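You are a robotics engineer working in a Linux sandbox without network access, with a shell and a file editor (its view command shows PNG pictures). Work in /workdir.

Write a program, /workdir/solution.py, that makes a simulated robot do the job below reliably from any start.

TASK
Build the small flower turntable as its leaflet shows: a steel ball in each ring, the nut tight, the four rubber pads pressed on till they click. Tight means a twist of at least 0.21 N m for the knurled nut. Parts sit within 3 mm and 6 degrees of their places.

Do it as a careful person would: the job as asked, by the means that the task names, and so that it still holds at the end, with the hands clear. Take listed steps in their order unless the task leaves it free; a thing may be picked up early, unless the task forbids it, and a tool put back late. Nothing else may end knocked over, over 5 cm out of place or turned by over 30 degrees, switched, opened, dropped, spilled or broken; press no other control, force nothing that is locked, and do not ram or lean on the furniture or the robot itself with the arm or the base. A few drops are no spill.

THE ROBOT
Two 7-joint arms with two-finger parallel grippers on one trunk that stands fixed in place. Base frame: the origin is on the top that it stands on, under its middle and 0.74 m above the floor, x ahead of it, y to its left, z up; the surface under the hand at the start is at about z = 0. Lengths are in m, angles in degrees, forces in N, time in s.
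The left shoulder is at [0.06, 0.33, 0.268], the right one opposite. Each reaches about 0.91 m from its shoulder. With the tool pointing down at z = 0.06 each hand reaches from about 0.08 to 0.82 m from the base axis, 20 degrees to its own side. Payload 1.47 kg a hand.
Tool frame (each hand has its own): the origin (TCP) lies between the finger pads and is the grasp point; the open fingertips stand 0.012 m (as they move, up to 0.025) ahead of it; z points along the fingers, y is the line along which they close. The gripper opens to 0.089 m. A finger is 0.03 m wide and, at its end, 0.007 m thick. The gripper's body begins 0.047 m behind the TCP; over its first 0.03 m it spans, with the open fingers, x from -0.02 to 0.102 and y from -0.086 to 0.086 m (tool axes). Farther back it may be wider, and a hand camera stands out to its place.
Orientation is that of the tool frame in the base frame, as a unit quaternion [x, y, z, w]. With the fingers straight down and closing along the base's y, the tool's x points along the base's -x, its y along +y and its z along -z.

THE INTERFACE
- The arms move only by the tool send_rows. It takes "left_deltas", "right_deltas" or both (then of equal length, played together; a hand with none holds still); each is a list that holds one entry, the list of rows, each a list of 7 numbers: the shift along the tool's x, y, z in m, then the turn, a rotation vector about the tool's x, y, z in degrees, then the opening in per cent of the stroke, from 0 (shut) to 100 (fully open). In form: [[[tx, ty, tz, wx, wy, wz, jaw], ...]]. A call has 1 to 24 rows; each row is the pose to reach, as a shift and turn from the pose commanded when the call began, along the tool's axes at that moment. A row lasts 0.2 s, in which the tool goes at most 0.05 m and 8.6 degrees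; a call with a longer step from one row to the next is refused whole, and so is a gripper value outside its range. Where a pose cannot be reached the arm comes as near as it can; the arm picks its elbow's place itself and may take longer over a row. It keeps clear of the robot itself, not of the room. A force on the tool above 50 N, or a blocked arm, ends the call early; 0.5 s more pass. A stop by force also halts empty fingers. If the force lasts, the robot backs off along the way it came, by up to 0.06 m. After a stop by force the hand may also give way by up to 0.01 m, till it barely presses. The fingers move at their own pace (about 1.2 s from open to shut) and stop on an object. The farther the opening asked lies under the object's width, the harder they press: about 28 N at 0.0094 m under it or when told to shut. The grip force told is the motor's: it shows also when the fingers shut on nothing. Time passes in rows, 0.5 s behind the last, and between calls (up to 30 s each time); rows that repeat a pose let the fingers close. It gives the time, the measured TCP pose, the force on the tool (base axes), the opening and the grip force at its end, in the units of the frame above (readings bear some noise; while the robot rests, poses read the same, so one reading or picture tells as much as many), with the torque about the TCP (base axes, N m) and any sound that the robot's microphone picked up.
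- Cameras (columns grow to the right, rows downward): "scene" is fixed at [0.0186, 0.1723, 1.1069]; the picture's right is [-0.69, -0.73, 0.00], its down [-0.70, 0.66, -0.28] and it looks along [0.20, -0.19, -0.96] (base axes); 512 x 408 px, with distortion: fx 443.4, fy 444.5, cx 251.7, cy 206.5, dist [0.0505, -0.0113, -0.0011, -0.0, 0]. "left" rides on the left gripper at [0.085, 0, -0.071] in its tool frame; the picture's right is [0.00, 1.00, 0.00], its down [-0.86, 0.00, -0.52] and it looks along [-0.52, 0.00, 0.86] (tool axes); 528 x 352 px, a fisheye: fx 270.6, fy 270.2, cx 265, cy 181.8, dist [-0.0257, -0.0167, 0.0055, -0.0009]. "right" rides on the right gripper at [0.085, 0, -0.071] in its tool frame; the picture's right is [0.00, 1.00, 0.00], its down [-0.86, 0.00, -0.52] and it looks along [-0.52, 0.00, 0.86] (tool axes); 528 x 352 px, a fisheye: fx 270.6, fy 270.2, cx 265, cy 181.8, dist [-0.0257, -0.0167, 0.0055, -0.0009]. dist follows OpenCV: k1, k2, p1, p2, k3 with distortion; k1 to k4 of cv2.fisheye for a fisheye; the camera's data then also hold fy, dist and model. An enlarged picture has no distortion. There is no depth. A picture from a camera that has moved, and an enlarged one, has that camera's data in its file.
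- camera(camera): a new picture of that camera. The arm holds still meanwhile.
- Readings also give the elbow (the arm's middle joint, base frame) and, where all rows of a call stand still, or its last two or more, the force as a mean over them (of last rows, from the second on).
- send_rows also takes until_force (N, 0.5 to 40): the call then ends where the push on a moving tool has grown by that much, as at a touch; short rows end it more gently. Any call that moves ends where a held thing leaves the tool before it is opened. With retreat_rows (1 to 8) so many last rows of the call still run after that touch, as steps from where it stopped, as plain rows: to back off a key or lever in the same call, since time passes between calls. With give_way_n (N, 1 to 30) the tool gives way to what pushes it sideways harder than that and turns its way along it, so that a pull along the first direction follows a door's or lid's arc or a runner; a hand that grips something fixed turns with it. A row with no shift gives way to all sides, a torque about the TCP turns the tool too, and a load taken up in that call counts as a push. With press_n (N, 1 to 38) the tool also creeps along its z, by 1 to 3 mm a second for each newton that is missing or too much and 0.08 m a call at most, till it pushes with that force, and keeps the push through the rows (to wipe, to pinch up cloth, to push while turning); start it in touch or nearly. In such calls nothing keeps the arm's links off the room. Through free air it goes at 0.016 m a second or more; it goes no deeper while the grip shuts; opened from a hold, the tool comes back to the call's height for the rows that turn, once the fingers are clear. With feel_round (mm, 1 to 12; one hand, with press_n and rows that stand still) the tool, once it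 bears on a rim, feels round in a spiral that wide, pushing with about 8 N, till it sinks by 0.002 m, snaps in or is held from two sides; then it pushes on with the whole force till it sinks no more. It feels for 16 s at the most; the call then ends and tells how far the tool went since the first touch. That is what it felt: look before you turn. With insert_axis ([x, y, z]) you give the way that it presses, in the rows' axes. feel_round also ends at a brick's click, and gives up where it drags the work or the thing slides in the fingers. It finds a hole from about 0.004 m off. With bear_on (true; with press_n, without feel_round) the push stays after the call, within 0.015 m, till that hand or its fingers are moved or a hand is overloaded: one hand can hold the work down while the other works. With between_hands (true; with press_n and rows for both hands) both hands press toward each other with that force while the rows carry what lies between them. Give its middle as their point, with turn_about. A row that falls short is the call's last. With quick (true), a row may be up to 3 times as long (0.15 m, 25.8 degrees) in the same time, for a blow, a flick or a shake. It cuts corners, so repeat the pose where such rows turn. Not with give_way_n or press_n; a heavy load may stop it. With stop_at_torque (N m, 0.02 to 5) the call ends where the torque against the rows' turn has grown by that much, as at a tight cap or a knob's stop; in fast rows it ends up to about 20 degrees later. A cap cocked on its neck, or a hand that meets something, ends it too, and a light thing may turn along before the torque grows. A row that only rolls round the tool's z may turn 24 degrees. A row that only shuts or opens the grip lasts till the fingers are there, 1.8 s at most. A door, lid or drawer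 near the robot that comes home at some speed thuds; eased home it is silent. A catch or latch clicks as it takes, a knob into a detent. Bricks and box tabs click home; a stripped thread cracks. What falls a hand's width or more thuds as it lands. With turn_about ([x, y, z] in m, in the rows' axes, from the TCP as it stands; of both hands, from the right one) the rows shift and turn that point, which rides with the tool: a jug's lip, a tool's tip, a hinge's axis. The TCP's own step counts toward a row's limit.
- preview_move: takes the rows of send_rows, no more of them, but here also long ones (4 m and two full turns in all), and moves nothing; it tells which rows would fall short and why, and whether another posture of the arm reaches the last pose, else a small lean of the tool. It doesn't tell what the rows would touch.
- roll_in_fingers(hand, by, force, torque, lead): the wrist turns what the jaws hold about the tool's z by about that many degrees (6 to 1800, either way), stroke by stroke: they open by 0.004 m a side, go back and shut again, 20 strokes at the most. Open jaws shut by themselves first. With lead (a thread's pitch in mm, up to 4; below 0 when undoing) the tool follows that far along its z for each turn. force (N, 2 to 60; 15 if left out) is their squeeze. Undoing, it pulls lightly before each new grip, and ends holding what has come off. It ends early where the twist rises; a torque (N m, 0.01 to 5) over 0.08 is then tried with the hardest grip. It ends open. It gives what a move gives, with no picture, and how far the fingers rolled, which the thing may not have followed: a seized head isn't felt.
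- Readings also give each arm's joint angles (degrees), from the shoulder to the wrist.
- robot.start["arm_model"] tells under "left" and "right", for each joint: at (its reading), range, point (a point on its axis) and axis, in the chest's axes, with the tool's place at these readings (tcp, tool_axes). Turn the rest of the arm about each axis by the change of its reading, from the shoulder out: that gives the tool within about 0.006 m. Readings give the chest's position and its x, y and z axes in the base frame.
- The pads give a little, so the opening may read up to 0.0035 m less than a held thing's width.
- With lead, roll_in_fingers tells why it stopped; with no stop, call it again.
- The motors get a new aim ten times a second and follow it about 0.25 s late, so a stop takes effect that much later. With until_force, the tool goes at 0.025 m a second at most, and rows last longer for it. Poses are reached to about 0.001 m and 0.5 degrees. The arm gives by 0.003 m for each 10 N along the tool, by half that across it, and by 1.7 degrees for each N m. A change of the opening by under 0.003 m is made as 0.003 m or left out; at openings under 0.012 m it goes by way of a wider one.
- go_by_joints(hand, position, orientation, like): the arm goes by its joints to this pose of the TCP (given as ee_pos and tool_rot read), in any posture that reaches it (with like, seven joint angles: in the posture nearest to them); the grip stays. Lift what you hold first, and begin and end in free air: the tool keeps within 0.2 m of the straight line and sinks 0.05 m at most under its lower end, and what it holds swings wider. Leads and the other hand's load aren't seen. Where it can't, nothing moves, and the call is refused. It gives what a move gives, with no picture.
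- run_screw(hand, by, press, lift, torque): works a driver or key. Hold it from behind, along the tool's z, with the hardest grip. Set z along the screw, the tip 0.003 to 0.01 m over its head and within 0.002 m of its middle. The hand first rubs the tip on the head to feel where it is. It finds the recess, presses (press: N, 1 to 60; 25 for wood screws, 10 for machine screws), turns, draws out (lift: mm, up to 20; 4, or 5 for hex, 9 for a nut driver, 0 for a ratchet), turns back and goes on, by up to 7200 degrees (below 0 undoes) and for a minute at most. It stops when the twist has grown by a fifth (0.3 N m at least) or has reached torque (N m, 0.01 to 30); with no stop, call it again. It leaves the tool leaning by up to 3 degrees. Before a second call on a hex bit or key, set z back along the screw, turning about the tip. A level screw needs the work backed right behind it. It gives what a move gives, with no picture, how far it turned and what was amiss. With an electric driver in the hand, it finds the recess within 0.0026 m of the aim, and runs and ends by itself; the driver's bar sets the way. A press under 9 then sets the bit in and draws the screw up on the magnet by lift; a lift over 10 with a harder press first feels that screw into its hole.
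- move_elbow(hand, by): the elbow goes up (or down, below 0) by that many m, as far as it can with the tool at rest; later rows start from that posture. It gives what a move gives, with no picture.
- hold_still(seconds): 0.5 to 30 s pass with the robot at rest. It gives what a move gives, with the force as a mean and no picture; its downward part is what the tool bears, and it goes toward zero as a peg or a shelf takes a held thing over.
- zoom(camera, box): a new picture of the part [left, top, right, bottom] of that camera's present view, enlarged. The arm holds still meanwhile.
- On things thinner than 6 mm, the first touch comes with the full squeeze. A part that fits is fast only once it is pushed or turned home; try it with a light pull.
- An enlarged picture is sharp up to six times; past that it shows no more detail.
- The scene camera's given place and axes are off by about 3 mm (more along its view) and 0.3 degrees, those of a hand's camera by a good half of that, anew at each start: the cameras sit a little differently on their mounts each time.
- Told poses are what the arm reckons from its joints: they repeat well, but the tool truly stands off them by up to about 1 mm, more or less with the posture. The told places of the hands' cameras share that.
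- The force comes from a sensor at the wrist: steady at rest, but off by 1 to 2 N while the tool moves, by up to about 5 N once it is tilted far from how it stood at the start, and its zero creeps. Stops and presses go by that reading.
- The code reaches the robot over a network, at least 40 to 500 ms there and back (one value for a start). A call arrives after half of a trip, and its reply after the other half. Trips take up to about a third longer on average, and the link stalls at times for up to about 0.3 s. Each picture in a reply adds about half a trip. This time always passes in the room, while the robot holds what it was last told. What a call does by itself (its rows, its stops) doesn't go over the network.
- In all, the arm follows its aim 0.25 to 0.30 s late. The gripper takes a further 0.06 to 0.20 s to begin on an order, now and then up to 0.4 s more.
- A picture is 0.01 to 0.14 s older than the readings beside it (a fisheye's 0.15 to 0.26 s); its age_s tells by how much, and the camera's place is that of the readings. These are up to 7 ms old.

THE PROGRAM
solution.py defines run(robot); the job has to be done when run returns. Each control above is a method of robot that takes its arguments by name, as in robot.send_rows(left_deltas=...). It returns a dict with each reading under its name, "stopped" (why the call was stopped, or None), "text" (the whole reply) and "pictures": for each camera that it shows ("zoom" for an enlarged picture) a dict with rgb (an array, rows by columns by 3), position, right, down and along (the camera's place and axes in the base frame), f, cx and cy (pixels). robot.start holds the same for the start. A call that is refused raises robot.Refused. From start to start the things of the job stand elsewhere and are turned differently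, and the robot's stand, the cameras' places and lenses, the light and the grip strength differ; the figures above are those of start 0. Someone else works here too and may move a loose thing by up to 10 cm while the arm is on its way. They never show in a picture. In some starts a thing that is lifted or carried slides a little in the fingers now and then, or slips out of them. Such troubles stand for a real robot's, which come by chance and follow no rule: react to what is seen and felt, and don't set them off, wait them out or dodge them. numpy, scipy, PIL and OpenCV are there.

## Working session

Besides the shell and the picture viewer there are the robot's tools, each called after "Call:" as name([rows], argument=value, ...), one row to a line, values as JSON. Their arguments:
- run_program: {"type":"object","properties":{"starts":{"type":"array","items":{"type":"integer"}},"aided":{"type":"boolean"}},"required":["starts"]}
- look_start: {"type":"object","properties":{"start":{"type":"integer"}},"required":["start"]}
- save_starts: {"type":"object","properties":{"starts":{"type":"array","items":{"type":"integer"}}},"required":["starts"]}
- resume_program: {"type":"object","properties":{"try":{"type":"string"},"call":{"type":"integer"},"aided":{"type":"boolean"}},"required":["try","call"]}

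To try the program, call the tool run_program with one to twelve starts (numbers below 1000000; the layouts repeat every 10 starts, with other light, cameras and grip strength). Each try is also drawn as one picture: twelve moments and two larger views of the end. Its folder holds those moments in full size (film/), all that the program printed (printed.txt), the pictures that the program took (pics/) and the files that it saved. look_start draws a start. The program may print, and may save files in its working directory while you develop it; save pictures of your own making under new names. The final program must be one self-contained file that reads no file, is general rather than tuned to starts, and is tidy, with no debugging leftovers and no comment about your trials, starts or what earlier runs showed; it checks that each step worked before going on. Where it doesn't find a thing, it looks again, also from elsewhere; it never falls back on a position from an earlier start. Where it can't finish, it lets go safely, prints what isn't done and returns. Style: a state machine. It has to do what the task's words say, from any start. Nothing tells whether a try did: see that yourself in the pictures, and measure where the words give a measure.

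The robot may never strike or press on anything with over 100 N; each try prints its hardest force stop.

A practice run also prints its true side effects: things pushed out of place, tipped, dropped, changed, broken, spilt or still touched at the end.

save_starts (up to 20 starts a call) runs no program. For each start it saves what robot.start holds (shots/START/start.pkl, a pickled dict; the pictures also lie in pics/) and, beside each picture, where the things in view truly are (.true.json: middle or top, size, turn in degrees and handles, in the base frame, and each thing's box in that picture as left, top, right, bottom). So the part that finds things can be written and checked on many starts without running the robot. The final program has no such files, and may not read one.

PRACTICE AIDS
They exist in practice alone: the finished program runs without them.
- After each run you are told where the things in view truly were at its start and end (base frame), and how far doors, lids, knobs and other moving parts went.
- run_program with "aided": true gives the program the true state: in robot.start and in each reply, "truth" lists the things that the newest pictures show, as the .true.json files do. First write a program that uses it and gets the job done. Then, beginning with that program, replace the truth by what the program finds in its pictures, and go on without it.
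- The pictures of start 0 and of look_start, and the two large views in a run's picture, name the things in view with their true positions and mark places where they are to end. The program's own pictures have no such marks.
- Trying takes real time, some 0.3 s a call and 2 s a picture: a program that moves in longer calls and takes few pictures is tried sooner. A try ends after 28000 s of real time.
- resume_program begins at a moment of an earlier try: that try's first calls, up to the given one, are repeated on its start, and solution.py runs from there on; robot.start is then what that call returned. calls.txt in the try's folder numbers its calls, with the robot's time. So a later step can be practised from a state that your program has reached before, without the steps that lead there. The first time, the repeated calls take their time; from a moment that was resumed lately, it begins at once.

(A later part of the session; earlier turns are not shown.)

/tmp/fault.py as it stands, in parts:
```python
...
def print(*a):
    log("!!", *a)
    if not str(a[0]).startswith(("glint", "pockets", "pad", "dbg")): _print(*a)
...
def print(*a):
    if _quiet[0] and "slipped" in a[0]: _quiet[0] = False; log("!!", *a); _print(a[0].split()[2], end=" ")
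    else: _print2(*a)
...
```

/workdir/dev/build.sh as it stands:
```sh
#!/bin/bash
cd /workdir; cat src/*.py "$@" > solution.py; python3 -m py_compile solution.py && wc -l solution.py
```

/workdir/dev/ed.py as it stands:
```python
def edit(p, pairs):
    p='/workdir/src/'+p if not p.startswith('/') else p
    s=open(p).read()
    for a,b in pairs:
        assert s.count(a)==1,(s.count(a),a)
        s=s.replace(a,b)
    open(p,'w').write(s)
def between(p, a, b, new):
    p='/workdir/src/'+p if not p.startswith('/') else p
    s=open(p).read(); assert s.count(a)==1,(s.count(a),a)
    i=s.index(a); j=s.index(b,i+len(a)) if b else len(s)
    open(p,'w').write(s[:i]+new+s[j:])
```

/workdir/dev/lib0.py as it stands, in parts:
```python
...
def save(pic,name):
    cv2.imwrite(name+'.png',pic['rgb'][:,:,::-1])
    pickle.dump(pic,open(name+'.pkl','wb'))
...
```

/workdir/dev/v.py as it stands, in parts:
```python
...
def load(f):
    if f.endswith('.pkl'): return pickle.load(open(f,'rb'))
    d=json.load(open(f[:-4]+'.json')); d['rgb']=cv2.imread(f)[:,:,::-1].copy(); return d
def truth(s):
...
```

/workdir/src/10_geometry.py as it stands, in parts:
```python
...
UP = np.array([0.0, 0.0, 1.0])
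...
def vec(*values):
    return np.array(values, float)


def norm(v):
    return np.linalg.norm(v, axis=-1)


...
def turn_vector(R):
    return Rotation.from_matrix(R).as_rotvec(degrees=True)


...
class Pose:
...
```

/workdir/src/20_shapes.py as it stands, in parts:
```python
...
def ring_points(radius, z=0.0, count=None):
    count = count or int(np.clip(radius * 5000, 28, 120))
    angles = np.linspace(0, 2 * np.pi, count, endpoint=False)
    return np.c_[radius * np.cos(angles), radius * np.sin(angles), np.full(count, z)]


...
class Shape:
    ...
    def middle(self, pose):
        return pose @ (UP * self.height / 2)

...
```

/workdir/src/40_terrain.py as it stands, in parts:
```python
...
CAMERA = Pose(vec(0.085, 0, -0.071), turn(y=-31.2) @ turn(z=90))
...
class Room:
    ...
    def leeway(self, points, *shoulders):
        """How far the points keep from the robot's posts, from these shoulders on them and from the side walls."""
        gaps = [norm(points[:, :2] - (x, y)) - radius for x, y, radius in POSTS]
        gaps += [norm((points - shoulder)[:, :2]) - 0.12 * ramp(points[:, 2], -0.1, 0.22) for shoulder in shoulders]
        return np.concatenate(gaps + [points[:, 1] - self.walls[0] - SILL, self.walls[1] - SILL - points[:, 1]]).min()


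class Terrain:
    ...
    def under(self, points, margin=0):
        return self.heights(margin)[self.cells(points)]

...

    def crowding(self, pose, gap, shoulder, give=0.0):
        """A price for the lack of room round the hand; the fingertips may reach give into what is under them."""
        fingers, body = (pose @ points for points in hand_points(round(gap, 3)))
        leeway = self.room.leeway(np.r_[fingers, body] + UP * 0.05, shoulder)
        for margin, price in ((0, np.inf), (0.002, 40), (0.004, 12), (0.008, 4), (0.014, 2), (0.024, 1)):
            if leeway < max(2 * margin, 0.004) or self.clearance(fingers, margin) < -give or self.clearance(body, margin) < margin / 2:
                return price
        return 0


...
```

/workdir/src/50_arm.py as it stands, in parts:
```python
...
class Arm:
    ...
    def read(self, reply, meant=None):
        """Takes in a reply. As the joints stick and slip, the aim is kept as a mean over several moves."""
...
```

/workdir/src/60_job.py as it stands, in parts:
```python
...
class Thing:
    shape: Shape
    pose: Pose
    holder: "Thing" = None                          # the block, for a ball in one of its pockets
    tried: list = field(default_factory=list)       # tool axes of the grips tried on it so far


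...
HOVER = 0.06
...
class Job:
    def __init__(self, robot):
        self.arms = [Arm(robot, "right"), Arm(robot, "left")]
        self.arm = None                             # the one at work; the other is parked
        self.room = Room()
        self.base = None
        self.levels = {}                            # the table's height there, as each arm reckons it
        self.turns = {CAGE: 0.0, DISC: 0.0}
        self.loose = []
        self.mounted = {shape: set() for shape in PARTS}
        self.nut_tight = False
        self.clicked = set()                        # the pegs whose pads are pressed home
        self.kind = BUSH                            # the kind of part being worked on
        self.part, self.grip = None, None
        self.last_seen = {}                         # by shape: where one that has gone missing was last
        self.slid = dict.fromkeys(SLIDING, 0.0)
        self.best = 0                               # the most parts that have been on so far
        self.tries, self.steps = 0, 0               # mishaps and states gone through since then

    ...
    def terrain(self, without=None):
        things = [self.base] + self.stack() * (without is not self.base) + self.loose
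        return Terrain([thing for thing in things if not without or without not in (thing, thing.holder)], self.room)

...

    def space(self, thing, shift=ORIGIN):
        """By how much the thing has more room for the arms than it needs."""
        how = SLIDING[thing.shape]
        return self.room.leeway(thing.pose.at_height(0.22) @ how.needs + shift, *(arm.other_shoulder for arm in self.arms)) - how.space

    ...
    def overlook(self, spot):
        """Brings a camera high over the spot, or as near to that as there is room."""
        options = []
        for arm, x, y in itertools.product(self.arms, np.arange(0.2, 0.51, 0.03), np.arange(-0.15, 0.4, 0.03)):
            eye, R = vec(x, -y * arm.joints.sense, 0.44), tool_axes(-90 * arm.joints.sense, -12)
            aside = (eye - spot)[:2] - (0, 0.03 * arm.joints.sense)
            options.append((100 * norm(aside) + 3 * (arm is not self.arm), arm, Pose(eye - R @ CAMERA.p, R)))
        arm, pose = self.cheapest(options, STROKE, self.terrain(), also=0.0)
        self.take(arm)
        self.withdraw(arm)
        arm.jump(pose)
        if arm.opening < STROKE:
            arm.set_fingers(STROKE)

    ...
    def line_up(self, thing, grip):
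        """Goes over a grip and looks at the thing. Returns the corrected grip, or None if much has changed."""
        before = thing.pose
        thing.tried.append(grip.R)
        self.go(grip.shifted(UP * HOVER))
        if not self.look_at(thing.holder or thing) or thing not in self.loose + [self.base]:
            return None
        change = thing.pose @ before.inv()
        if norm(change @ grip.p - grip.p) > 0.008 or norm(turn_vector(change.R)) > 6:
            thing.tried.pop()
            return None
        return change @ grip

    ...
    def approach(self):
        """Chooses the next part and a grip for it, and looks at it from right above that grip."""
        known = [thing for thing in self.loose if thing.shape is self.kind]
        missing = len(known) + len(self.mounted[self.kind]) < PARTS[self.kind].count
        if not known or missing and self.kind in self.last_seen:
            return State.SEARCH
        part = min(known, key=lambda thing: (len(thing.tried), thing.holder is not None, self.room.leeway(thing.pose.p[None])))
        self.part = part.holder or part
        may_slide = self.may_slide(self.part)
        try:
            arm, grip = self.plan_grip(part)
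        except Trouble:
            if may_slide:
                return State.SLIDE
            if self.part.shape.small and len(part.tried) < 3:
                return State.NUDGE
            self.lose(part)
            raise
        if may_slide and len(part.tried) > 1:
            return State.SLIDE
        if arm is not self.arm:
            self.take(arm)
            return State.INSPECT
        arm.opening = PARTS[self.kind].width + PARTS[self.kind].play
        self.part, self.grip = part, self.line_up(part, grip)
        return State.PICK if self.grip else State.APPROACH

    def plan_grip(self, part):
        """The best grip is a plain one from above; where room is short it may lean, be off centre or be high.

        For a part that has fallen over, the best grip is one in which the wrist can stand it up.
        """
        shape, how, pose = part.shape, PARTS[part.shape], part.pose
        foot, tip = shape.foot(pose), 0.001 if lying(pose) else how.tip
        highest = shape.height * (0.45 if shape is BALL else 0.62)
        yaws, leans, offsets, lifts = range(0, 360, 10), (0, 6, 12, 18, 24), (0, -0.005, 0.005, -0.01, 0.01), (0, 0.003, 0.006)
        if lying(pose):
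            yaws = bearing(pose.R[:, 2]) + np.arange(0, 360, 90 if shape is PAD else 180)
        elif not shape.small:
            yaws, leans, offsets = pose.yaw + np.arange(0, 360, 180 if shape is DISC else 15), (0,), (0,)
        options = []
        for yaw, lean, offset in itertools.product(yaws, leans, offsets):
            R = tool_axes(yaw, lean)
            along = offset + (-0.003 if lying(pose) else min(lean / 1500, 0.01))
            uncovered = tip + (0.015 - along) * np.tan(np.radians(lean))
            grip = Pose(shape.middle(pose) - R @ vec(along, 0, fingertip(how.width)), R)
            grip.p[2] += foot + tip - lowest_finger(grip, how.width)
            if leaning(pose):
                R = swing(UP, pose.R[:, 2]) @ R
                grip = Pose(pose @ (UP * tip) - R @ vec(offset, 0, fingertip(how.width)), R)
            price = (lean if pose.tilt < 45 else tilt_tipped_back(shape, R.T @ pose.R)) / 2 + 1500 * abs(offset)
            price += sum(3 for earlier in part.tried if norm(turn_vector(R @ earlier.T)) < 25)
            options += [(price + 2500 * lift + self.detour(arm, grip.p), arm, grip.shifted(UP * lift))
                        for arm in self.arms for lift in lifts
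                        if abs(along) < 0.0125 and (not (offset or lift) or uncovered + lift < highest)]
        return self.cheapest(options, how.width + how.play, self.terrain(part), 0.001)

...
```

View /tmp/m.png

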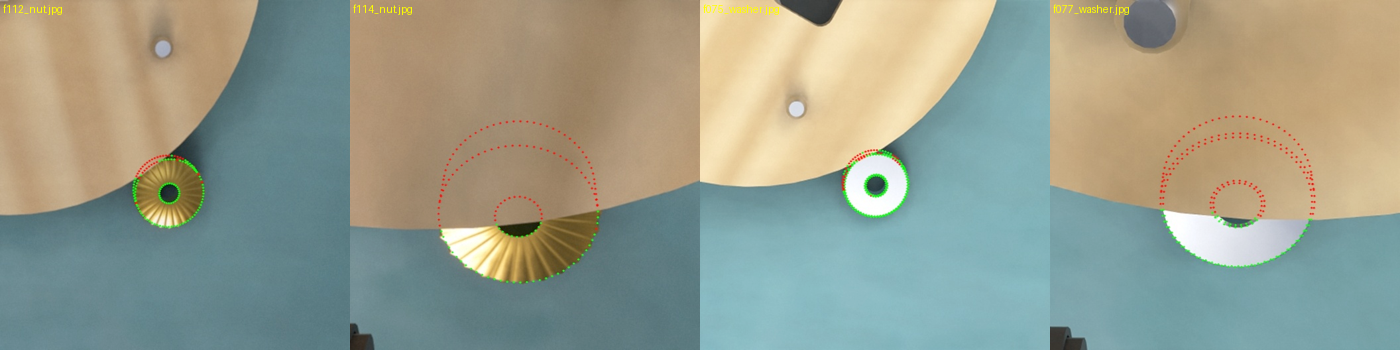

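```bash
cd /workdir; python3 - <<'E'
exec(open('dev/ed.py').read())
edit('40_terrain.py',[("""    def crowding(self,""",'''    def hidden(self, points, eye):
        """The share of the points that can't be seen from eye."""
        sights = np.linspace(points, eye, 60)[1:30]
        return (self.under(sights) > sights[..., 2] + 0.002).any(0).mean()

    def crowding(self,''')])
edit('60_job.py',[
("""    tried: list = field(default_factory=list)       # tool axes of the grips tried on it so far
""",""),
("""        self.last_seen = {} ""","""        self.tried = []                             # the grips tried so far: shape, its place, tool axes
        self.last_seen = {} """),
("""    def space(self, thing""","""    def grips_tried(self, thing):
        return [R for shape, place, R in self.tried if shape is thing.shape and norm(place - thing.pose.p) < 0.02]

    def space(self, thing"""),
("""        thing.tried.append(grip.R)
""","""        self.tried.append((thing.shape, before.p.copy(), grip.R))
"""),
("            thing.tried.pop()\n","            self.tried.pop()\n"),
("""        part = min(known, key=lambda thing: (len(thing.tried), thing.holder is not None, self.room.leeway(thing.pose.p[None])))
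        self.part = part.holder or part
        may_slide = self.may_slide(self.part)
""","""        part = min(known, key=lambda thing: (len(self.grips_tried(thing)), bool(thing.holder), self.room.leeway(thing.pose.p[None])))
        self.part = part.holder or part
        may_slide, attempts = self.may_slide(self.part), len(self.grips_tried(part))
"""),
("self.part.shape.small and len(part.tried) < 3","self.part.shape.small and attempts < 3"),
("may_slide and len(part.tried) > 1","may_slide and attempts > 1"),
("""        options = []
        for yaw, lean, offset in itertools.product(yaws, leans, offsets):
""","""        terrain, tried, options = self.terrain(part), self.grips_tried(part), []
        waist = shape.middle(pose) + ring_points(shape.radius, count=8)
        for yaw, lean, offset in itertools.product(yaws, leans, offsets):
"""),
("""            price += sum(3 for earlier in part.tried if norm(turn_vector(R @ earlier.T)) < 25)
""","""            price += sum(3 for earlier in tried if norm(turn_vector(R @ earlier.T)) < 25)
            price += 30 * terrain.hidden(waist, grip @ CAMERA.p + UP * HOVER) if shape.small else 0
"""),
("how.width + how.play, self.terrain(part), 0.001)","how.width + how.play, terrain, 0.001)"),
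])
E
grep -n "tried" src/*.py dev/sim.py | cut -c1-150; sed -n 60,200p dev/sim.py; python3 dev/sim.py 0 10 none | tail -12
```

```text
src/10_geometry.py:26:    """One attempt at a step has gone wrong; the step may be tried again."""
src/60_job.py:209:        self.tried = []                             # the grips tried so far: shape, its place, tool axes
src/60_job.py:259:    def grips_tried(self, thing):
src/60_job.py:260:        return [R for shape, place, R in self.tried if shape is thing.shape and norm(place - thing.pose.p) < 0.02]
src/60_job.py:424:        self.tried.append((thing.shape, before.p.copy(), grip.R))
src/60_job.py:430:            self.tried.pop()
src/60_job.py:576:        part = min(known, key=lambda thing: (len(self.grips_tried(thing)), bool(thing.holder), self.room.leeway(thing.pose.p[None]))
src/60_job.py:578:        may_slide, attempts = self.may_slide(self.part), len(self.grips_tried(part))
src/60_job.py:610:        terrain, tried, options = self.terrain(part), self.grips_tried(part), []
src/60_job.py:622:            price += sum(3 for earlier in tried if norm(turn_vector(R @ earlier.T)) < 25)
    def forget(s,thing):
        if thing.holder: s.taken.add(int(np.argmin(norm(thing.holder.pose@POCKETS-thing.pose.p))))
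        Job.forget(s,thing)
    def survey(s):
        s.take(None)
        if s.base: return State.CALIBRATE
        d=load(SURVEYS[s.layout]); s.room=Room(d['heights'],d['walls']); s.base=Thing(BASE,Pose(d['centre']))
        for n,p,R in d['loose']: s.add(SHAPES[n],Pose(p,R))
        for arm,wall in zip(s.arms,s.room.walls):
            arm.joints.elbow_room=max(0.45,abs(wall)-0.035)
            k=arm.joints.sense; arm.pose=arm.aim=Pose(vec(0.30,-0.33*k,0.52),tool_axes(-90*k)); arm.angles=arm.joints.solve(arm.pose)
        s.what=''
        if s.mode!='none':
            things=[t for t in s.loose if t.shape is not BALL]+[s.base]*2
            for _ in range(300):
                t=things[s.rng.integers(len(things))]
                if s.mode not in ('move',t.shape.name): continue
                sh=polar(s.rng.uniform(0.07,0.1),s.rng.uniform(0,360)); pts=t.pose@np.r_[t.shape.edges(UP)[0],t.shape.face]+sh
                if s.terrain(t).under(pts,0.012).max()==0 and s.room.leeway(pts)>0.0 and t.pose.p[0]+sh[0]>0.1:
                    s.relocate(t,t.pose.shifted(sh)); s.what=f'{t.shape.name}->{t.pose.p[:2].round(3)}'; break
        return State.CALIBRATE
    def slide(s):
        s.notes.append(f'slide {s.part.shape.name} {s.space(s.part):.3f}'); r=Job.slide(s); s.notes[-1]+=f'>{s.space(s.part):.3f}'; return r
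_p=print
def one(seed,mode):
    global print
    L=sorted(SURVEYS)[seed%len(SURVEYS)]; job=SimJob(L,seed,mode); t=time.time()
    print=lambda m: job.notes.append(f'[{job.kind.name}] {m}')
    try: job.run()
    except Exception: job.notes.append(traceback.format_exc()[-400:])
    print=_p
    notes=[f'{n}x{c}' if c>1 else n for n,c in collections.Counter(job.notes).items() if 'is built' not in n]
    print(seed,f'L{L}',job.what,'OK' if not job.undone() else 'FAIL',f"{time.time()-t:.0f}s out{job.stat['out']:.3f}",'; '.join(n[:110] if 'Error' not in n else n for n in notes[:5] if 'Not done' not in n),flush=True)
    return job
if sys.argv[0].endswith('sim.py'):
    for seed in range(int(sys.argv[1]),int(sys.argv[2])): one(seed,sys.argv[3])
0 L0  OK 15s out-0.009 slide ball block -0.084>-0.044; slide disc -0.020>0.010
1 L1  OK 15s out-0.079 slide disc -0.050>0.007
2 L2  OK 13s out-0.086 
3 L3  OK 13s out0.005 slide disc -0.052>0.008
4 L4  OK 13s out-0.087 
5 L5  OK 13s out-0.077 
6 L6  OK 13s out-0.077 
7 L7  OK 14s out-0.080 
8 L8  OK 12s out-0.014 
9 L9  OK 12s out-0.001 
```

```bash
cd /workdir; dev/build.sh dev/log.py
```

```text
1854 solution.py
```

Call:
run_program(starts=[40,41,42,43,44,45,46,47,48,49])

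```text
start 40: the program ran to its end; ended at 893 s after 453 calls; force stops 0; side effects: none; picture: runs/040_start40/film.png
truly, at the start (base frame, m): green spindle base middle [0.258, 0.118, 0.035], turned -81.0 degrees; brass bush middle [0.428, 0.004, 0.015], turned -106.0 degrees; ball cage middle [0.259, -0.103, 0.005], turned -79.0 degrees; steel ball middle [0.149, -0.256, 0.019], turned -95.0 degrees; steel ball middle [0.191, -0.26, 0.019], turned -95.0 degrees; steel ball middle [0.233, -0.263, 0.019], turned -95.0 degrees; steel ball middle [0.275, -0.267, 0.019], turned -95.0 degrees; steel ball middle [0.146, -0.298, 0.019], turned -95.0 degrees; steel ball middle [0.188, -0.302, 0.019], turned -95.0 degrees; steel ball middle [0.229, -0.305, 0.019], turned -95.0 degrees; steel ball middle [0.271, -0.309, 0.019], turned -95.0 degrees; plywood disc middle [0.265, 0.382, 0.012], turned -100.0 degrees; thick washer middle [0.422, -0.065, 0.004], turned -100.0 degrees; knurled nut middle [0.429, -0.149, 0.006], turned -58.0 degrees; rubber pad middle [0.402, 0.201, 0.013], turned -77.0 degrees; rubber pad middle [0.446, 0.329, 0.013], turned -95.0 degrees
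truly, at the end (base frame, m): green spindle base middle [0.258, 0.118, 0.035], turned -81.0 degrees; brass bush middle [0.258, 0.118, 0.035], turned -151.0 degrees; ball cage middle [0.259, 0.119, 0.025], turned -60.0 degrees; plywood disc middle [0.258, 0.119, 0.047], turned -150.0 degrees; thick washer middle [0.258, 0.119, 0.053], turned -93.0 degrees; knurled nut middle [0.258, 0.118, 0.063], turned -89.0 degrees; rubber pad middle [0.194, 0.135, 0.061], turned -106.0 degrees; rubber pad middle [0.321, 0.102, 0.061], turned -137.0 degrees; rubber pad middle [0.241, 0.055, 0.061], turned -163.0 degrees; rubber pad middle [0.274, 0.183, 0.061], turned -108.0 degrees; potted bay middle [0.294, -0.497, 0.253], turned 0.0 degrees; bay pot middle [0.3, -0.508, 0.138], turned 0.0 degrees
PICK: the fingers didn't close on the pad.
The pad isn't where it was; looking for it.
The turntable is built.

start 41: the program ran to its end; ended at 947 s after 441 calls; force stops 0; side effects: none; picture: runs/040_start41/film.png
truly, at the start (base frame, m): green spindle base middle [0.243, 0.013, 0.035], turned -86.0 degrees; brass bush middle [0.4, -0.14, 0.015], turned -107.0 degrees; ball cage middle [0.204, -0.203, 0.005], turned -87.0 degrees; steel ball middle [0.243, -0.326, 0.019], turned -118.0 degrees; steel ball middle [0.281, -0.346, 0.019], turned -118.0 degrees; steel ball middle [0.318, -0.365, 0.019], turned -118.0 degrees; steel ball middle [0.355, -0.384, 0.019], turned -118.0 degrees; steel ball middle [0.224, -0.363, 0.019], turned -118.0 degrees; steel ball middle [0.261, -0.383, 0.019], turned -118.0 degrees; steel ball middle [0.298, -0.402, 0.019], turned -118.0 degrees; steel ball middle [0.336, -0.422, 0.019], turned -118.0 degrees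; plywood disc middle [0.23, 0.264, 0.012], turned -93.0 degrees; thick washer middle [0.329, -0.164, 0.004], turned -106.0 degrees; knurled nut middle [0.437, -0.228, 0.006], turned -65.0 degrees; rubber pad middle [0.385, 0.173, 0.013], turned -68.0 degrees; rubber pad middle [0.402, 0.236, 0.013], turned -91.0 degrees
truly, at the end (base frame, m): green spindle base middle [0.238, 0.016, 0.035], turned -86.0 degrees; ball cage middle [0.239, 0.017, 0.025], turned -73.0 degrees; plywood disc middle [0.239, 0.017, 0.047], turned -117.0 degrees; thick washer middle [0.238, 0.016, 0.053], turned -74.0 degrees; knurled nut middle [0.238, 0.016, 0.063], turned -90.0 degrees; rubber pad middle [0.176, -0.004, 0.061], turned 54.0 degrees; rubber pad middle [0.259, -0.046, 0.061], turned -114.0 degrees; rubber pad middle [0.218, 0.079, 0.061], turned -119.0 degrees; rubber pad middle [0.301, 0.037, 0.061], turned -155.0 degrees; potted bay middle [0.294, -0.597, 0.253], turned 0.0 degrees
The turntable is built.

start 42: the program ran to its end; ended at 1017 s after 422 calls; force stops 0; side effects: none; picture: runs/040_start42/film.png
truly, at the start (base frame, m): green spindle base middle [0.311, -0.052, 0.035], turned -88.0 degrees; brass bush middle [0.478, -0.138, 0.015], turned -96.0 degrees; ball cage middle [0.3, -0.25, 0.005], turned -86.0 degrees; steel ball middle [0.295, -0.376, 0.019], turned -130.0 degrees; steel ball middle [0.327, -0.402, 0.019], turned -130.0 degrees; steel ball middle [0.36, -0.429, 0.019], turned -130.0 degrees; steel ball middle [0.392, -0.456, 0.019], turned -130.0 degrees; steel ball middle [0.268, -0.408, 0.019], turned -130.0 degrees; steel ball middle [0.3, -0.435, 0.019], turned -130.0 degrees; steel ball middle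 [0.333, -0.462, 0.019], turned -130.0 degrees; steel ball middle [0.365, -0.488, 0.019], turned -130.0 degrees; plywood disc middle [0.301, 0.227, 0.012], turned -104.0 degrees; thick washer middle [0.478, -0.179, 0.004], turned -91.0 degrees; knurled nut middle [0.482, -0.303, 0.006], turned -106.0 degrees; rubber pad middle [0.464, 0.024, 0.013], turned -112.0 degrees; rubber pad middle [0.48, 0.189, 0.013], turned -91.0 degrees
truly, at the end (base frame, m): green spindle base middle [0.31, -0.052, 0.035], turned -89.0 degrees; ball cage middle [0.311, -0.051, 0.025], turned -54.0 degrees; plywood disc middle [0.311, -0.052, 0.047], turned -145.0 degrees; thick washer middle [0.311, -0.052, 0.053], turned -66.0 degrees; knurled nut middle [0.31, -0.052, 0.063], turned -106.0 degrees; rubber pad middle [0.376, -0.063, 0.061], turned -105.0 degrees; rubber pad middle [0.322, 0.013, 0.061], turned -126.0 degrees; rubber pad middle [0.3, -0.117, 0.061], turned -159.0 degrees; rubber pad middle [0.246, -0.04, 0.061], turned -138.0 degrees; potted bay middle [0.344, -0.647, 0.253], turned 0.0 degrees
The turntable is built.

start 43: the program ran to its end; ended at 895 s after 443 calls; force stops 0; side effects: none; picture: runs/040_start43/film.png
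truly, at the start (base frame, m): green spindle base middle [0.244, 0.066, 0.035], turned -98.0 degrees; brass bush middle [0.389, -0.062, 0.015], turned -69.0 degrees; ball cage middle [0.159, -0.139, 0.005], turned -82.0 degrees; steel ball middle [0.209, -0.354, 0.019], turned -61.0 degrees; steel ball middle [0.245, -0.334, 0.019], turned -61.0 degrees; steel ball middle [0.282, -0.313, 0.019], turned -61.0 degrees; steel ball middle [0.319, -0.293, 0.019], turned -61.0 degrees; steel ball middle [0.229, -0.391, 0.019], turned -61.0 degrees; steel ball middle [0.266, -0.371, 0.019], turned -61.0 degrees; steel ball middle [0.302, -0.35, 0.019], turned -61.0 degrees; steel ball middle [0.339, -0.33, 0.019], turned -61.0 degrees; plywood disc middle [0.234, 0.31, 0.012], turned -85.0 degrees; thick washer middle [0.329, -0.2, 0.004], turned -79.0 degrees; knurled nut middle [0.383, -0.193, 0.006], turned -65.0 degrees; rubber pad middle [0.454, 0.203, 0.013], turned -66.0 degrees; rubber pad middle [0.379, 0.225, 0.013], turned -126.0 degrees
truly, at the end (base frame, m): green spindle base middle [0.243, 0.066, 0.035], turned -97.0 degrees; brass bush middle [0.244, 0.066, 0.034], turned -72.0 degrees; ball cage middle [0.243, 0.067, 0.025], turned -73.0 degrees; plywood disc middle [0.242, 0.066, 0.047], turned -117.0 degrees; thick washer middle [0.244, 0.066, 0.053], turned -24.0 degrees; knurled nut middle [0.243, 0.066, 0.063], turned -70.0 degrees; rubber pad middle [0.179, 0.046, 0.061], turned -110.0 degrees; rubber pad middle [0.305, 0.086, 0.061], turned -152.0 degrees; rubber pad middle [0.222, 0.129, 0.061], turned -178.0 degrees; rubber pad middle [0.262, 0.003, 0.061], turned -119.0 degrees; potted bay middle [0.294, -0.547, 0.253], turned 0.0 degrees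; bay pot middle [0.3, -0.558, 0.138], turned 0.0 degrees
APPROACH: the right arm finds no way.
APPROACH: the right arm finds no way.
The turntable is built.

start 44: the program ran to its end; ended at 949 s after 420 calls; force stops 0; side effects: none; picture: runs/040_start44/film.png
truly, at the start (base frame, m): green spindle base middle [0.372, -0.048, 0.035], turned -85.0 degrees; brass bush middle [0.415, -0.186, 0.015], turned -83.0 degrees; ball cage middle [0.31, -0.25, 0.005], turned -90.0 degrees; steel ball middle [0.184, -0.368, 0.019], turned -93.0 degrees; steel ball middle [0.226, -0.37, 0.019], turned -93.0 degrees; steel ball middle [0.268, -0.372, 0.019], turned -93.0 degrees; steel ball middle [0.31, -0.374, 0.019], turned -93.0 degrees; steel ball middle [0.182, -0.41, 0.019], turned -93.0 degrees; steel ball middle [0.224, -0.412, 0.019], turned -93.0 degrees; steel ball middle [0.266, -0.414, 0.019], turned -93.0 degrees; steel ball middle [0.308, -0.416, 0.019], turned -93.0 degrees; plywood disc middle [0.268, 0.209, 0.012], turned -85.0 degrees; thick washer middle [0.445, -0.231, 0.004], turned -74.0 degrees; knurled nut middle [0.45, -0.287, 0.006], turned -112.0 degrees; rubber pad middle [0.423, 0.135, 0.013], turned -79.0 degrees; rubber pad middle [0.415, 0.199, 0.013], turned -103.0 degrees
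truly, at the end (base frame, m): green spindle base middle [0.371, -0.049, 0.035], turned -85.0 degrees; ball cage middle [0.371, -0.05, 0.025], turned -62.0 degrees; plywood disc middle [0.37, -0.05, 0.047], turned -109.0 degrees; thick washer middle [0.371, -0.049, 0.053], turned -45.0 degrees; knurled nut middle [0.371, -0.049, 0.063], turned -123.0 degrees; rubber pad middle [0.342, 0.01, 0.061], turned -95.0 degrees; rubber pad middle [0.311, -0.078, 0.061], turned -137.0 degrees; rubber pad middle [0.399, -0.109, 0.061], turned -78.0 degrees; rubber pad middle [0.43, -0.021, 0.061], turned -86.0 degrees; potted bay middle [0.345, -0.645, 0.253], turned -10.0 degrees
The turntable is built.

start 45: the program ran to its end; ended at 884 s after 439 calls; force stops 0; side effects: none; picture: runs/040_start45/film.png
truly, at the start (base frame, m): green spindle base middle [0.367, -0.041, 0.035], turned -81.0 degrees; brass bush middle [0.458, -0.18, 0.015], turned -90.0 degrees; ball cage middle [0.237, -0.248, 0.005], turned -84.0 degrees; steel ball middle [0.315, -0.386, 0.019], turned -90.0 degrees; steel ball middle [0.357, -0.386, 0.019], turned -90.0 degrees; steel ball middle [0.399, -0.385, 0.019], turned -90.0 degrees; steel ball middle [0.441, -0.385, 0.019], turned -90.0 degrees; steel ball middle [0.315, -0.428, 0.019], turned -90.0 degrees; steel ball middle [0.357, -0.428, 0.019], turned -90.0 degrees; steel ball middle [0.399, -0.427, 0.019], turned -90.0 degrees; steel ball middle [0.441, -0.427, 0.019], turned -90.0 degrees; plywood disc middle [0.314, 0.212, 0.012], turned -83.0 degrees; thick washer middle [0.381, -0.292, 0.004], turned -98.0 degrees; knurled nut middle [0.501, -0.287, 0.006], turned -99.0 degrees; rubber pad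 middle [0.459, 0.106, 0.013], turned -95.0 degrees; rubber pad middle [0.457, 0.177, 0.013], turned -77.0 degrees
truly, at the end (base frame, m): green spindle base middle [0.366, -0.042, 0.035], turned -83.0 degrees; ball cage middle [0.367, -0.042, 0.025], turned -61.0 degrees; plywood disc middle [0.367, -0.041, 0.047], turned -107.0 degrees; thick washer middle [0.367, -0.041, 0.053], turned -75.0 degrees; knurled nut middle [0.366, -0.042, 0.063], turned -76.0 degrees; rubber pad middle [0.398, -0.099, 0.061], turned -110.0 degrees; rubber pad middle [0.308, -0.072, 0.061], turned -107.0 degrees; rubber pad middle [0.425, -0.01, 0.061], turned -111.0 degrees; rubber pad middle [0.335, 0.017, 0.061], turned -152.0 degrees; potted bay middle [0.344, -0.647, 0.253], turned 0.0 degrees
The turntable is built.

start 46: the program ran to its end; ended at 879 s after 432 calls; force stops 0; side effects: none; picture: runs/040_start46/film.png
truly, at the start (base frame, m): green spindle base middle [0.289, -0.042, 0.035], turned -91.0 degrees; brass bush middle [0.431, -0.156, 0.015], turned -82.0 degrees; ball cage middle [0.289, -0.255, 0.005], turned -87.0 degrees; steel ball middle [0.259, -0.452, 0.019], turned -56.0 degrees; steel ball middle [0.294, -0.429, 0.019], turned -56.0 degrees; steel ball middle [0.329, -0.406, 0.019], turned -56.0 degrees; steel ball middle [0.364, -0.383, 0.019], turned -56.0 degrees; steel ball middle [0.282, -0.487, 0.019], turned -56.0 degrees; steel ball middle [0.317, -0.464, 0.019], turned -56.0 degrees; steel ball middle [0.352, -0.441, 0.019], turned -56.0 degrees; steel ball middle [0.387, -0.418, 0.019], turned -56.0 degrees; plywood disc middle [0.275, 0.192, 0.012], turned -73.0 degrees; thick washer middle [0.417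, -0.215, 0.004], turned -75.0 degrees; knurled nut middle [0.462, -0.284, 0.006], turned -75.0 degrees; rubber pad middle [0.459, 0.096, 0.013], turned -51.0 degrees; rubber pad middle [0.521, 0.179, 0.013], turned -65.0 degrees
truly, at the end (base frame, m): green spindle base middle [0.288, -0.043, 0.035], turned -94.0 degrees; ball cage middle [0.289, -0.043, 0.025], turned -64.0 degrees; plywood disc middle [0.288, -0.043, 0.047], turned -108.0 degrees; thick washer middle [0.288, -0.043, 0.053], turned -41.0 degrees; knurled nut middle [0.288, -0.043, 0.063], turned -83.0 degrees; rubber pad middle [0.258, 0.016, 0.061], turned -51.0 degrees; rubber pad middle [0.347, -0.013, 0.061], turned -96.0 degrees; rubber pad middle [0.229, -0.072, 0.061], turned -170.0 degrees; rubber pad middle [0.317, -0.102, 0.061], turned -160.0 degrees; potted bay middle [0.344, -0.647, 0.253], turned 0.0 degrees
The turntable is built.

start 47: the program ran to its end; ended at 837 s after 420 calls; force stops 0; side effects: none; picture: runs/040_start47/film.png
truly, at the start (base frame, m): green spindle base middle [0.337, -0.051, 0.035], turned -89.0 degrees; brass bush middle [0.464, -0.084, 0.015], turned -116.0 degrees; ball cage middle [0.213, -0.251, 0.005], turned -99.0 degrees; steel ball middle [0.247, -0.383, 0.019], turned -101.0 degrees; steel ball middle [0.288, -0.391, 0.019], turned -101.0 degrees; steel ball middle [0.33, -0.4, 0.019], turned -101.0 degrees; steel ball middle [0.371, -0.408, 0.019], turned -101.0 degrees; steel ball middle [0.239, -0.424, 0.019], turned -101.0 degrees; steel ball middle [0.28, -0.433, 0.019], turned -101.0 degrees; steel ball middle [0.321, -0.441, 0.019], turned -101.0 degrees; steel ball middle [0.362, -0.449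, 0.019], turned -101.0 degrees; plywood disc middle [0.3, 0.204, 0.012], turned -88.0 degrees; thick washer middle [0.397, -0.199, 0.004], turned -105.0 degrees; knurled nut middle [0.441, -0.323, 0.006], turned -121.0 degrees; rubber pad middle [0.472, 0.057, 0.013], turned -100.0 degrees; rubber pad middle [0.454, 0.188, 0.013], turned -128.0 degrees
truly, at the end (base frame, m): green spindle base middle [0.336, -0.051, 0.035], turned -90.0 degrees; brass bush middle [0.337, -0.051, 0.034], turned -75.0 degrees; ball cage middle [0.337, -0.051, 0.025], turned -74.0 degrees; plywood disc middle [0.336, -0.051, 0.047], turned -119.0 degrees; thick washer middle [0.336, -0.051, 0.053], turned -64.0 degrees; knurled nut middle [0.336, -0.051, 0.063], turned -99.0 degrees; rubber pad middle [0.354, -0.114, 0.061], turned -86.0 degrees; rubber pad middle [0.273, -0.068, 0.061], turned -174.0 degrees; rubber pad middle [0.4, -0.033, 0.061], turned -155.0 degrees; rubber pad middle [0.319, 0.013, 0.061], turned -178.0 degrees; potted bay middle [0.344, -0.647, 0.253], turned 0.0 degrees
The turntable is built.

start 48: the program ran to its end; ended at 936 s after 441 calls; force stops 0; side effects: none; picture: runs/040_start48/film.png
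truly, at the start (base frame, m): green spindle base middle [0.24, 0.13, 0.035], turned -93.0 degrees; brass bush middle [0.428, -0.002, 0.015], turned -87.0 degrees; ball cage middle [0.228, -0.09, 0.005], turned -86.0 degrees; steel ball middle [0.254, -0.252, 0.019], turned -74.0 degrees; steel ball middle [0.294, -0.24, 0.019], turned -74.0 degrees; steel ball middle [0.334, -0.229, 0.019], turned -74.0 degrees; steel ball middle [0.374, -0.217, 0.019], turned -74.0 degrees; steel ball middle [0.265, -0.293, 0.019], turned -74.0 degrees; steel ball middle [0.306, -0.281, 0.019], turned -74.0 degrees; steel ball middle [0.346, -0.269, 0.019], turned -74.0 degrees; steel ball middle [0.386, -0.257, 0.019], turned -74.0 degrees; plywood disc middle [0.28, 0.356, 0.012], turned -93.0 degrees; thick washer middle [0.347, -0.052, 0.004], turned -115.0 degrees; knurled nut middle [0.41, -0.131, 0.006], turned -94.0 degrees; rubber pad middle [0.389, 0.207, 0.013], turned -98.0 degrees; rubber pad middle [0.428, 0.328, 0.013], turned -76.0 degrees
truly, at the end (base frame, m): green spindle base middle [0.239, 0.129, 0.035], turned -93.0 degrees; brass bush middle [0.239, 0.129, 0.034], turned -75.0 degrees; ball cage middle [0.24, 0.13, 0.025], turned -75.0 degrees; plywood disc middle [0.238, 0.13, 0.047], turned -165.0 degrees; thick washer middle [0.24, 0.129, 0.053], turned -115.0 degrees; knurled nut middle [0.239, 0.129, 0.063], turned -146.0 degrees; rubber pad middle [0.272, 0.187, 0.061], turned -109.0 degrees; rubber pad middle [0.295, 0.096, 0.061], turned -151.0 degrees; rubber pad middle [0.205, 0.073, 0.061], turned -165.0 degrees; rubber pad middle [0.181, 0.163, 0.061], turned -136.0 degrees; potted bay middle [0.294, -0.497, 0.253], turned 0.0 degrees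; bay pot middle [0.3, -0.508, 0.138], turned 0.0 degrees
APPROACH: the right arm finds no way.
APPROACH: the right arm finds no way.
The turntable is built.

start 49: the program ran to its end; ended at 881 s after 409 calls; force stops 0; side effects: none; picture: runs/040_start49/film.png
truly, at the start (base frame, m): green spindle base middle [0.247, 0.072, 0.035], turned -91.0 degrees; brass bush middle [0.385, -0.069, 0.015], turned -122.0 degrees; ball cage middle [0.149, -0.12, 0.005], turned -96.0 degrees; steel ball middle [0.306, -0.273, 0.019], turned -127.0 degrees; steel ball middle [0.34, -0.298, 0.019], turned -127.0 degrees; steel ball middle [0.373, -0.323, 0.019], turned -127.0 degrees; steel ball middle [0.407, -0.348, 0.019], turned -127.0 degrees; steel ball middle [0.281, -0.306, 0.019], turned -127.0 degrees; steel ball middle [0.315, -0.332, 0.019], turned -127.0 degrees; steel ball middle [0.348, -0.357, 0.019], turned -127.0 degrees; steel ball middle [0.382, -0.382, 0.019], turned -127.0 degrees; plywood disc middle [0.248, 0.289, 0.012], turned -93.0 degrees; thick washer middle [0.339, -0.114, 0.004], turned -80.0 degrees; knurled nut middle [0.428, -0.181, 0.006], turned -93.0 degrees; rubber pad middle [0.408, 0.205, 0.013], turned -67.0 degrees; rubber pad middle [0.439, 0.28, 0.013], turned -116.0 degrees
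truly, at the end (base frame, m): green spindle base middle [0.246, 0.072, 0.035], turned -90.0 degrees; brass bush middle [0.246, 0.072, 0.034], turned -125.0 degrees; ball cage middle [0.247, 0.072, 0.025], turned -87.0 degrees; plywood disc middle [0.245, 0.072, 0.047], turned -85.0 degrees; thick washer middle [0.246, 0.071, 0.053], turned -59.0 degrees; knurled nut middle [0.246, 0.072, 0.063], turned -77.0 degrees; rubber pad middle [0.296, 0.03, 0.061], turned -91.0 degrees; rubber pad middle [0.203, 0.022, 0.061], turned -85.0 degrees; rubber pad middle [0.288, 0.123, 0.061], turned -144.0 degrees; rubber pad middle [0.195, 0.115, 0.061], turned -169.0 degrees; potted bay middle [0.294, -0.547, 0.253], turned 0.0 degrees; bay pot middle [0.3, -0.558, 0.138], turned 0.0 degrees
The turntable is built.
```

```bash
cd /workdir; f=runs/040_start44/log.txt; grep walls $f; sed -n 2,14p $f | cut -c1-130; echo; awk '/^==/{st=$0} match($0,/out=[0-9.]+/){v=substr($0,RSTART+4,5)+0; if (v>0.5) print st, substr($0,1,125)}' $f | head -20
```

```text
    walls (np.float64(-0.6379999999999999), np.float64(0.5580000000000012))
     0.9 r send_ n=1  p=[ 168.8 -602.5  364. ] gap=88.8 F=[0.0, 0.0, -0.1] sw=-78 q4,7=[126, 109] out=0.281  
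     2.6 r send_ n=4  p=[ 169.1 -500.4  363.6] gap=88.8 F=[-0.1, -0.3, 0.1] sw=-78 q4,7=[135, 114] out=0.211  
     4.5 r send_ n=5  p=[ 279.7 -399.4  363.9] gap=88.8 F=[0.0, 0.1, 0.0] sw=-93 q4,7=[131, 131] out=0.210  
     5.8 r send_ n=2  p=[ 279.8 -400.   420.9] gap=88.8 F=[0.0, 0.2, -0.3] sw=-93 q4,7=[119, 132] out=0.225  
    11.3 r go_by n=0  p=[ 300.3 -330.3  520.2] gap=88.8 F=[0.1, 0.1, -0.3] sw=-20 q4,7=[95, -96] out=0.399  
    12.4 l send_ n=1  p=[459.4 -58.1 244.3] gap=88.8 F=[0.0, -0.1, -0.1] sw=34 q4,7=[94, -135] out=0.341  
    14.5 l send_ n=5  p=[458.9 -58.1 419.9] gap=88.8 F=[-0.4, -0.5, -1.0] sw=32 q4,7=[55, -134] out=0.319  
    16.6 l go_by n=0  p=[299.4 330.8 519.9] gap=88.8 F=[0.0, 0.0, 0.4] sw=-21 q4,7=[95, -96] out=0.398  
    18.4 r go_by n=0  p=[320.  -68.2 352.5] gap=88.8 F=[0.3, 0.0, -0.1] sw=-22 q4,7=[124, -66] out=0.420  
    20.6 r go_by n=0  p=[ 319.8 -241.9  355.1] gap=88.8 F=[0.1, 0.1, -0.1] sw=-20 q4,7=[132, -90] out=0.395  
    22.7 r go_by n=0  p=[ 320.2 -394.2  357.8] gap=88.8 F=[0.2, -0.1, 0.1] sw=-23 q4,7=[129, -112] out=0.381  
    24.8 r go_by n=0  p=[ 300.  -329.5  519.7] gap=88.8 F=[0.0, -0.2, 0.1] sw=-28 q4,7=[95, -98] out=0.388  
    26.6 l go_by n=0  p=[320.1  68.5 352.8] gap=88.8 F=[0.3, -0.4, 0.0] sw=-22 q4,7=[124, -66] out=0.420  
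```

View /workdir/runs/040_start44/film.png

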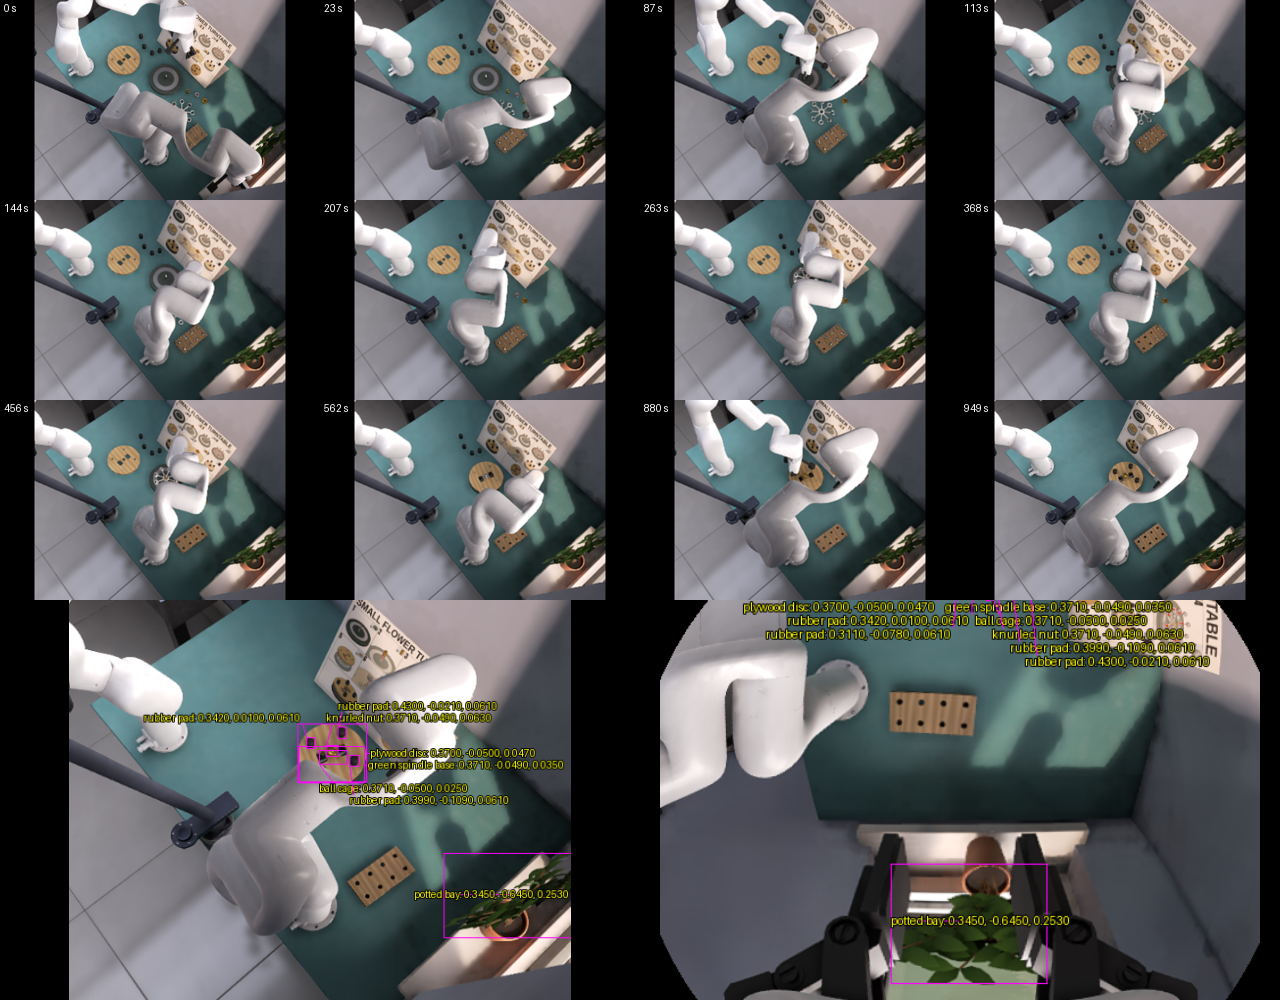

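```bash
cd /workdir; ls runs/040_start44/film | head -5; python3 - <<'E'
from PIL import Image
import glob,json
fs=sorted(glob.glob('/workdir/runs/040_start44/film/*.png'))
ims=[Image.open(f).convert('RGB') for f in (fs[0],fs[1],fs[-3])]
print([i.size for i in ims])
W=Image.new('RGB',(1500,420))
for k,i in enumerate(ims):
    w,h=i.size; W.paste(i.crop((int(w*.6),int(h*.58),w,h)).resize((500,420),Image.BICUBIC),(500*k,0))
W.save('/tmp/m.png')
E
```

```text
00_0s.png
01_23s.png
02_87s.png
03_113s.png
04_144s.png
[(640, 400), (640, 400), (640, 400)]
```

View /tmp/m.png

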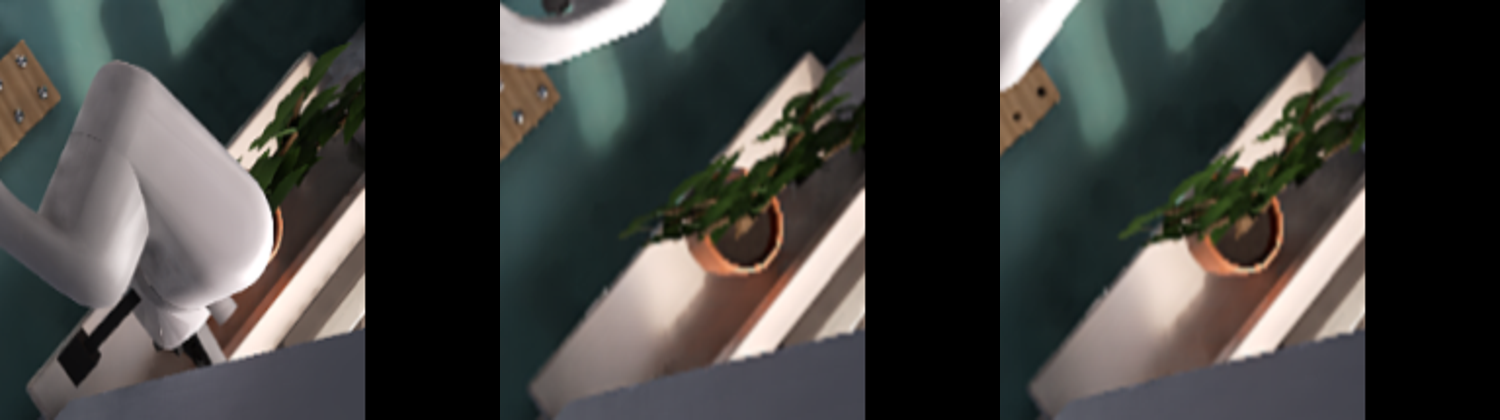

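Call:
save_starts(starts=[44])

```text
shots/44: start.pkl, pics/000_scene.true.json, pics/000_right.true.json, pics/000_left.true.json
```

```bash
cd /workdir; python3 - <<'E'
exec(open('dev/v.py').read())
for d in sorted(glob.glob('shots/*/start.pkl'),key=lambda f:int(f.split('/')[1])):
    s=int(d.split('/')[1]); st=load(d); T=truth(s)
    pl=[t for t in T if 'potted' in t['name']]
    out=[]
    for side in('right','left'):
        p=Pose(vec(*st[side+'_ee_pos']),Rotation.from_quat(st[side+'_tool_rot']).as_matrix())
        if abs(p.p[1])>0.4: out.append(f"{side} {p.p.round(3)} yaw {p.yaw:.0f} tilt {p.tilt:.0f} q {vec(*st[side+'_joint angles']).round()}")
    if out: print(s,*out, {k:pl[0][k] for k in pl[0] if k in('centre','size','foot_top_z')} if pl else '')
print(len(glob.glob('shots/*/start.pkl')))
print([t for t in truth(44) if 'bay' in t['name']])
E
for f in runs/*/log.txt; do head -12 $f | grep -m1 " r send_" | awk -v f=$f '{print f, $0}'; done | grep -E "p=\[ *[-0-9.]+ +-[4-9][0-9][0-9]" | cut -c1-90 | sort -t t -k3 -u | head -20
```

```text
2 right [ 0.397 -0.421  0.296] yaw -0 tilt 180 q [-61. -33.  36. 129.  19.  79. 146.] 
3 right [ 0.478 -0.414  0.329] yaw 0 tilt 180 q [-58. -14.  41. 111.   9.  80. 161.] 
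4 right [ 0.17  -0.603  0.413] yaw 0 tilt 180 q [-61. -33.  -4. 116.  -2.  97. 115.] 
6 right [ 0.407 -0.484  0.297] yaw 0 tilt 180 q [-66. -24.  35. 124.  14.  76. 143.] 
12 right [ 0.351 -0.417  0.327] yaw 0 tilt 180 q [-54. -39.  26. 131.  16.  86. 146.] 
14 right [ 0.169 -0.603  0.427] yaw 0 tilt 180 q [-57. -32.  -7. 113.  -4.  99. 116.] 
15 right [ 0.432 -0.462  0.268] yaw 0 tilt 180 q [-71. -23.  45. 126.  17.  72. 146.] 
16 right [ 0.449 -0.457  0.251] yaw 0 tilt 180 q [-73. -20.  49. 126.  16.  68. 148.] 
17 right [ 0.503 -0.439  0.244] yaw -0 tilt 180 q [-18.  -3.   4. 118.   0.  65. 166.] 
44 right [ 0.169 -0.602  0.364] yaw 0 tilt 180 q [-74. -35.   4. 126.   2.  89. 109.] 
20
[]
runs/023_start22/log.txt      0.8 r send_ n=1  p=[ 412.  -519.5  251.6] gap=88.8 F=[-0.1, 
runs/020_start24/log.txt      0.9 r send_ n=1  p=[ 169.2 -602.7  424. ] gap=88.7 F=[0.0, -
runs/039_start24/log.txt      0.9 r send_ n=1  p=[ 169.2 -602.7  424. ] gap=88.7 F=[0.0, 0
runs/031_start25/log.txt      0.8 r send_ n=1  p=[ 370.3 -434.6  317.3] gap=88.9 F=[0.0, 0
runs/019_start25/log.txt      0.9 r send_ n=1  p=[ 370.3 -434.6  317.3] gap=88.9 F=[0.0, -
runs/023_start26/log.txt      1.0 r send_ n=1  p=[ 416.2 -487.2  258.1] gap=88.8 F=[-0.1, 
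runs/029_start26/log.txt      1.0 r send_ n=1  p=[ 416.2 -487.2  258.1] gap=88.8 F=[0.1, 0
runs/024_start27/log.txt      1.4 r send_ n=1  p=[ 185.6 -595.8  394.4] gap=88.8 F=[0.0, -
runs/023_start27/log.txt      1.4 r send_ n=1  p=[ 185.6 -595.8  394.4] gap=88.8 F=[0.1, -
runs/024_start31/log.txt      1.4 r send_ n=1  p=[ 468.7 -436.8  247.8] gap=88.8 F=[0.1, -
runs/031_start31/log.txt      1.4 r send_ n=1  p=[ 468.7 -436.8  247.8] gap=88.8 F=[0.2, -
runs/034_start34/log.txt      0.9 r send_ n=1  p=[ 303.7 -406.2  247.3] gap=88.7 F=[-0.1, 
runs/028_start34/log.txt      0.9 r send_ n=1  p=[ 303.7 -406.2  247.3] gap=88.7 F=[0.0, 0
runs/028_start35/log.txt      0.8 r send_ n=1  p=[ 439.2 -417.8  300.2] gap=88.7 F=[0.0, -
runs/035_start35/log.txt      0.8 r send_ n=1  p=[ 439.2 -417.8  300.2] gap=88.7 F=[0.0, 0
runs/040_start41/log.txt      0.8 r send_ n=1  p=[ 428.  -441.6  341.5] gap=88.9 F=[0.0, 0
runs/040_start42/log.txt      5.9 r send_ n=1  p=[ 469.3 -451.3  292.7] gap=88.7 F=[0.0, 0
runs/040_start43/log.txt      5.3 r send_ n=1  p=[ 479.9 -436.9  350.8] gap=88.7 F=[0.0, -
runs/040_start44/log.txt      0.9 r send_ n=1  p=[ 168.8 -602.5  364. ] gap=88.8 F=[0.0, 0
runs/040_start45/log.txt      0.8 r send_ n=1  p=[ 409.1 -476.8  251.1] gap=88.8 F=[-0.1, 
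```

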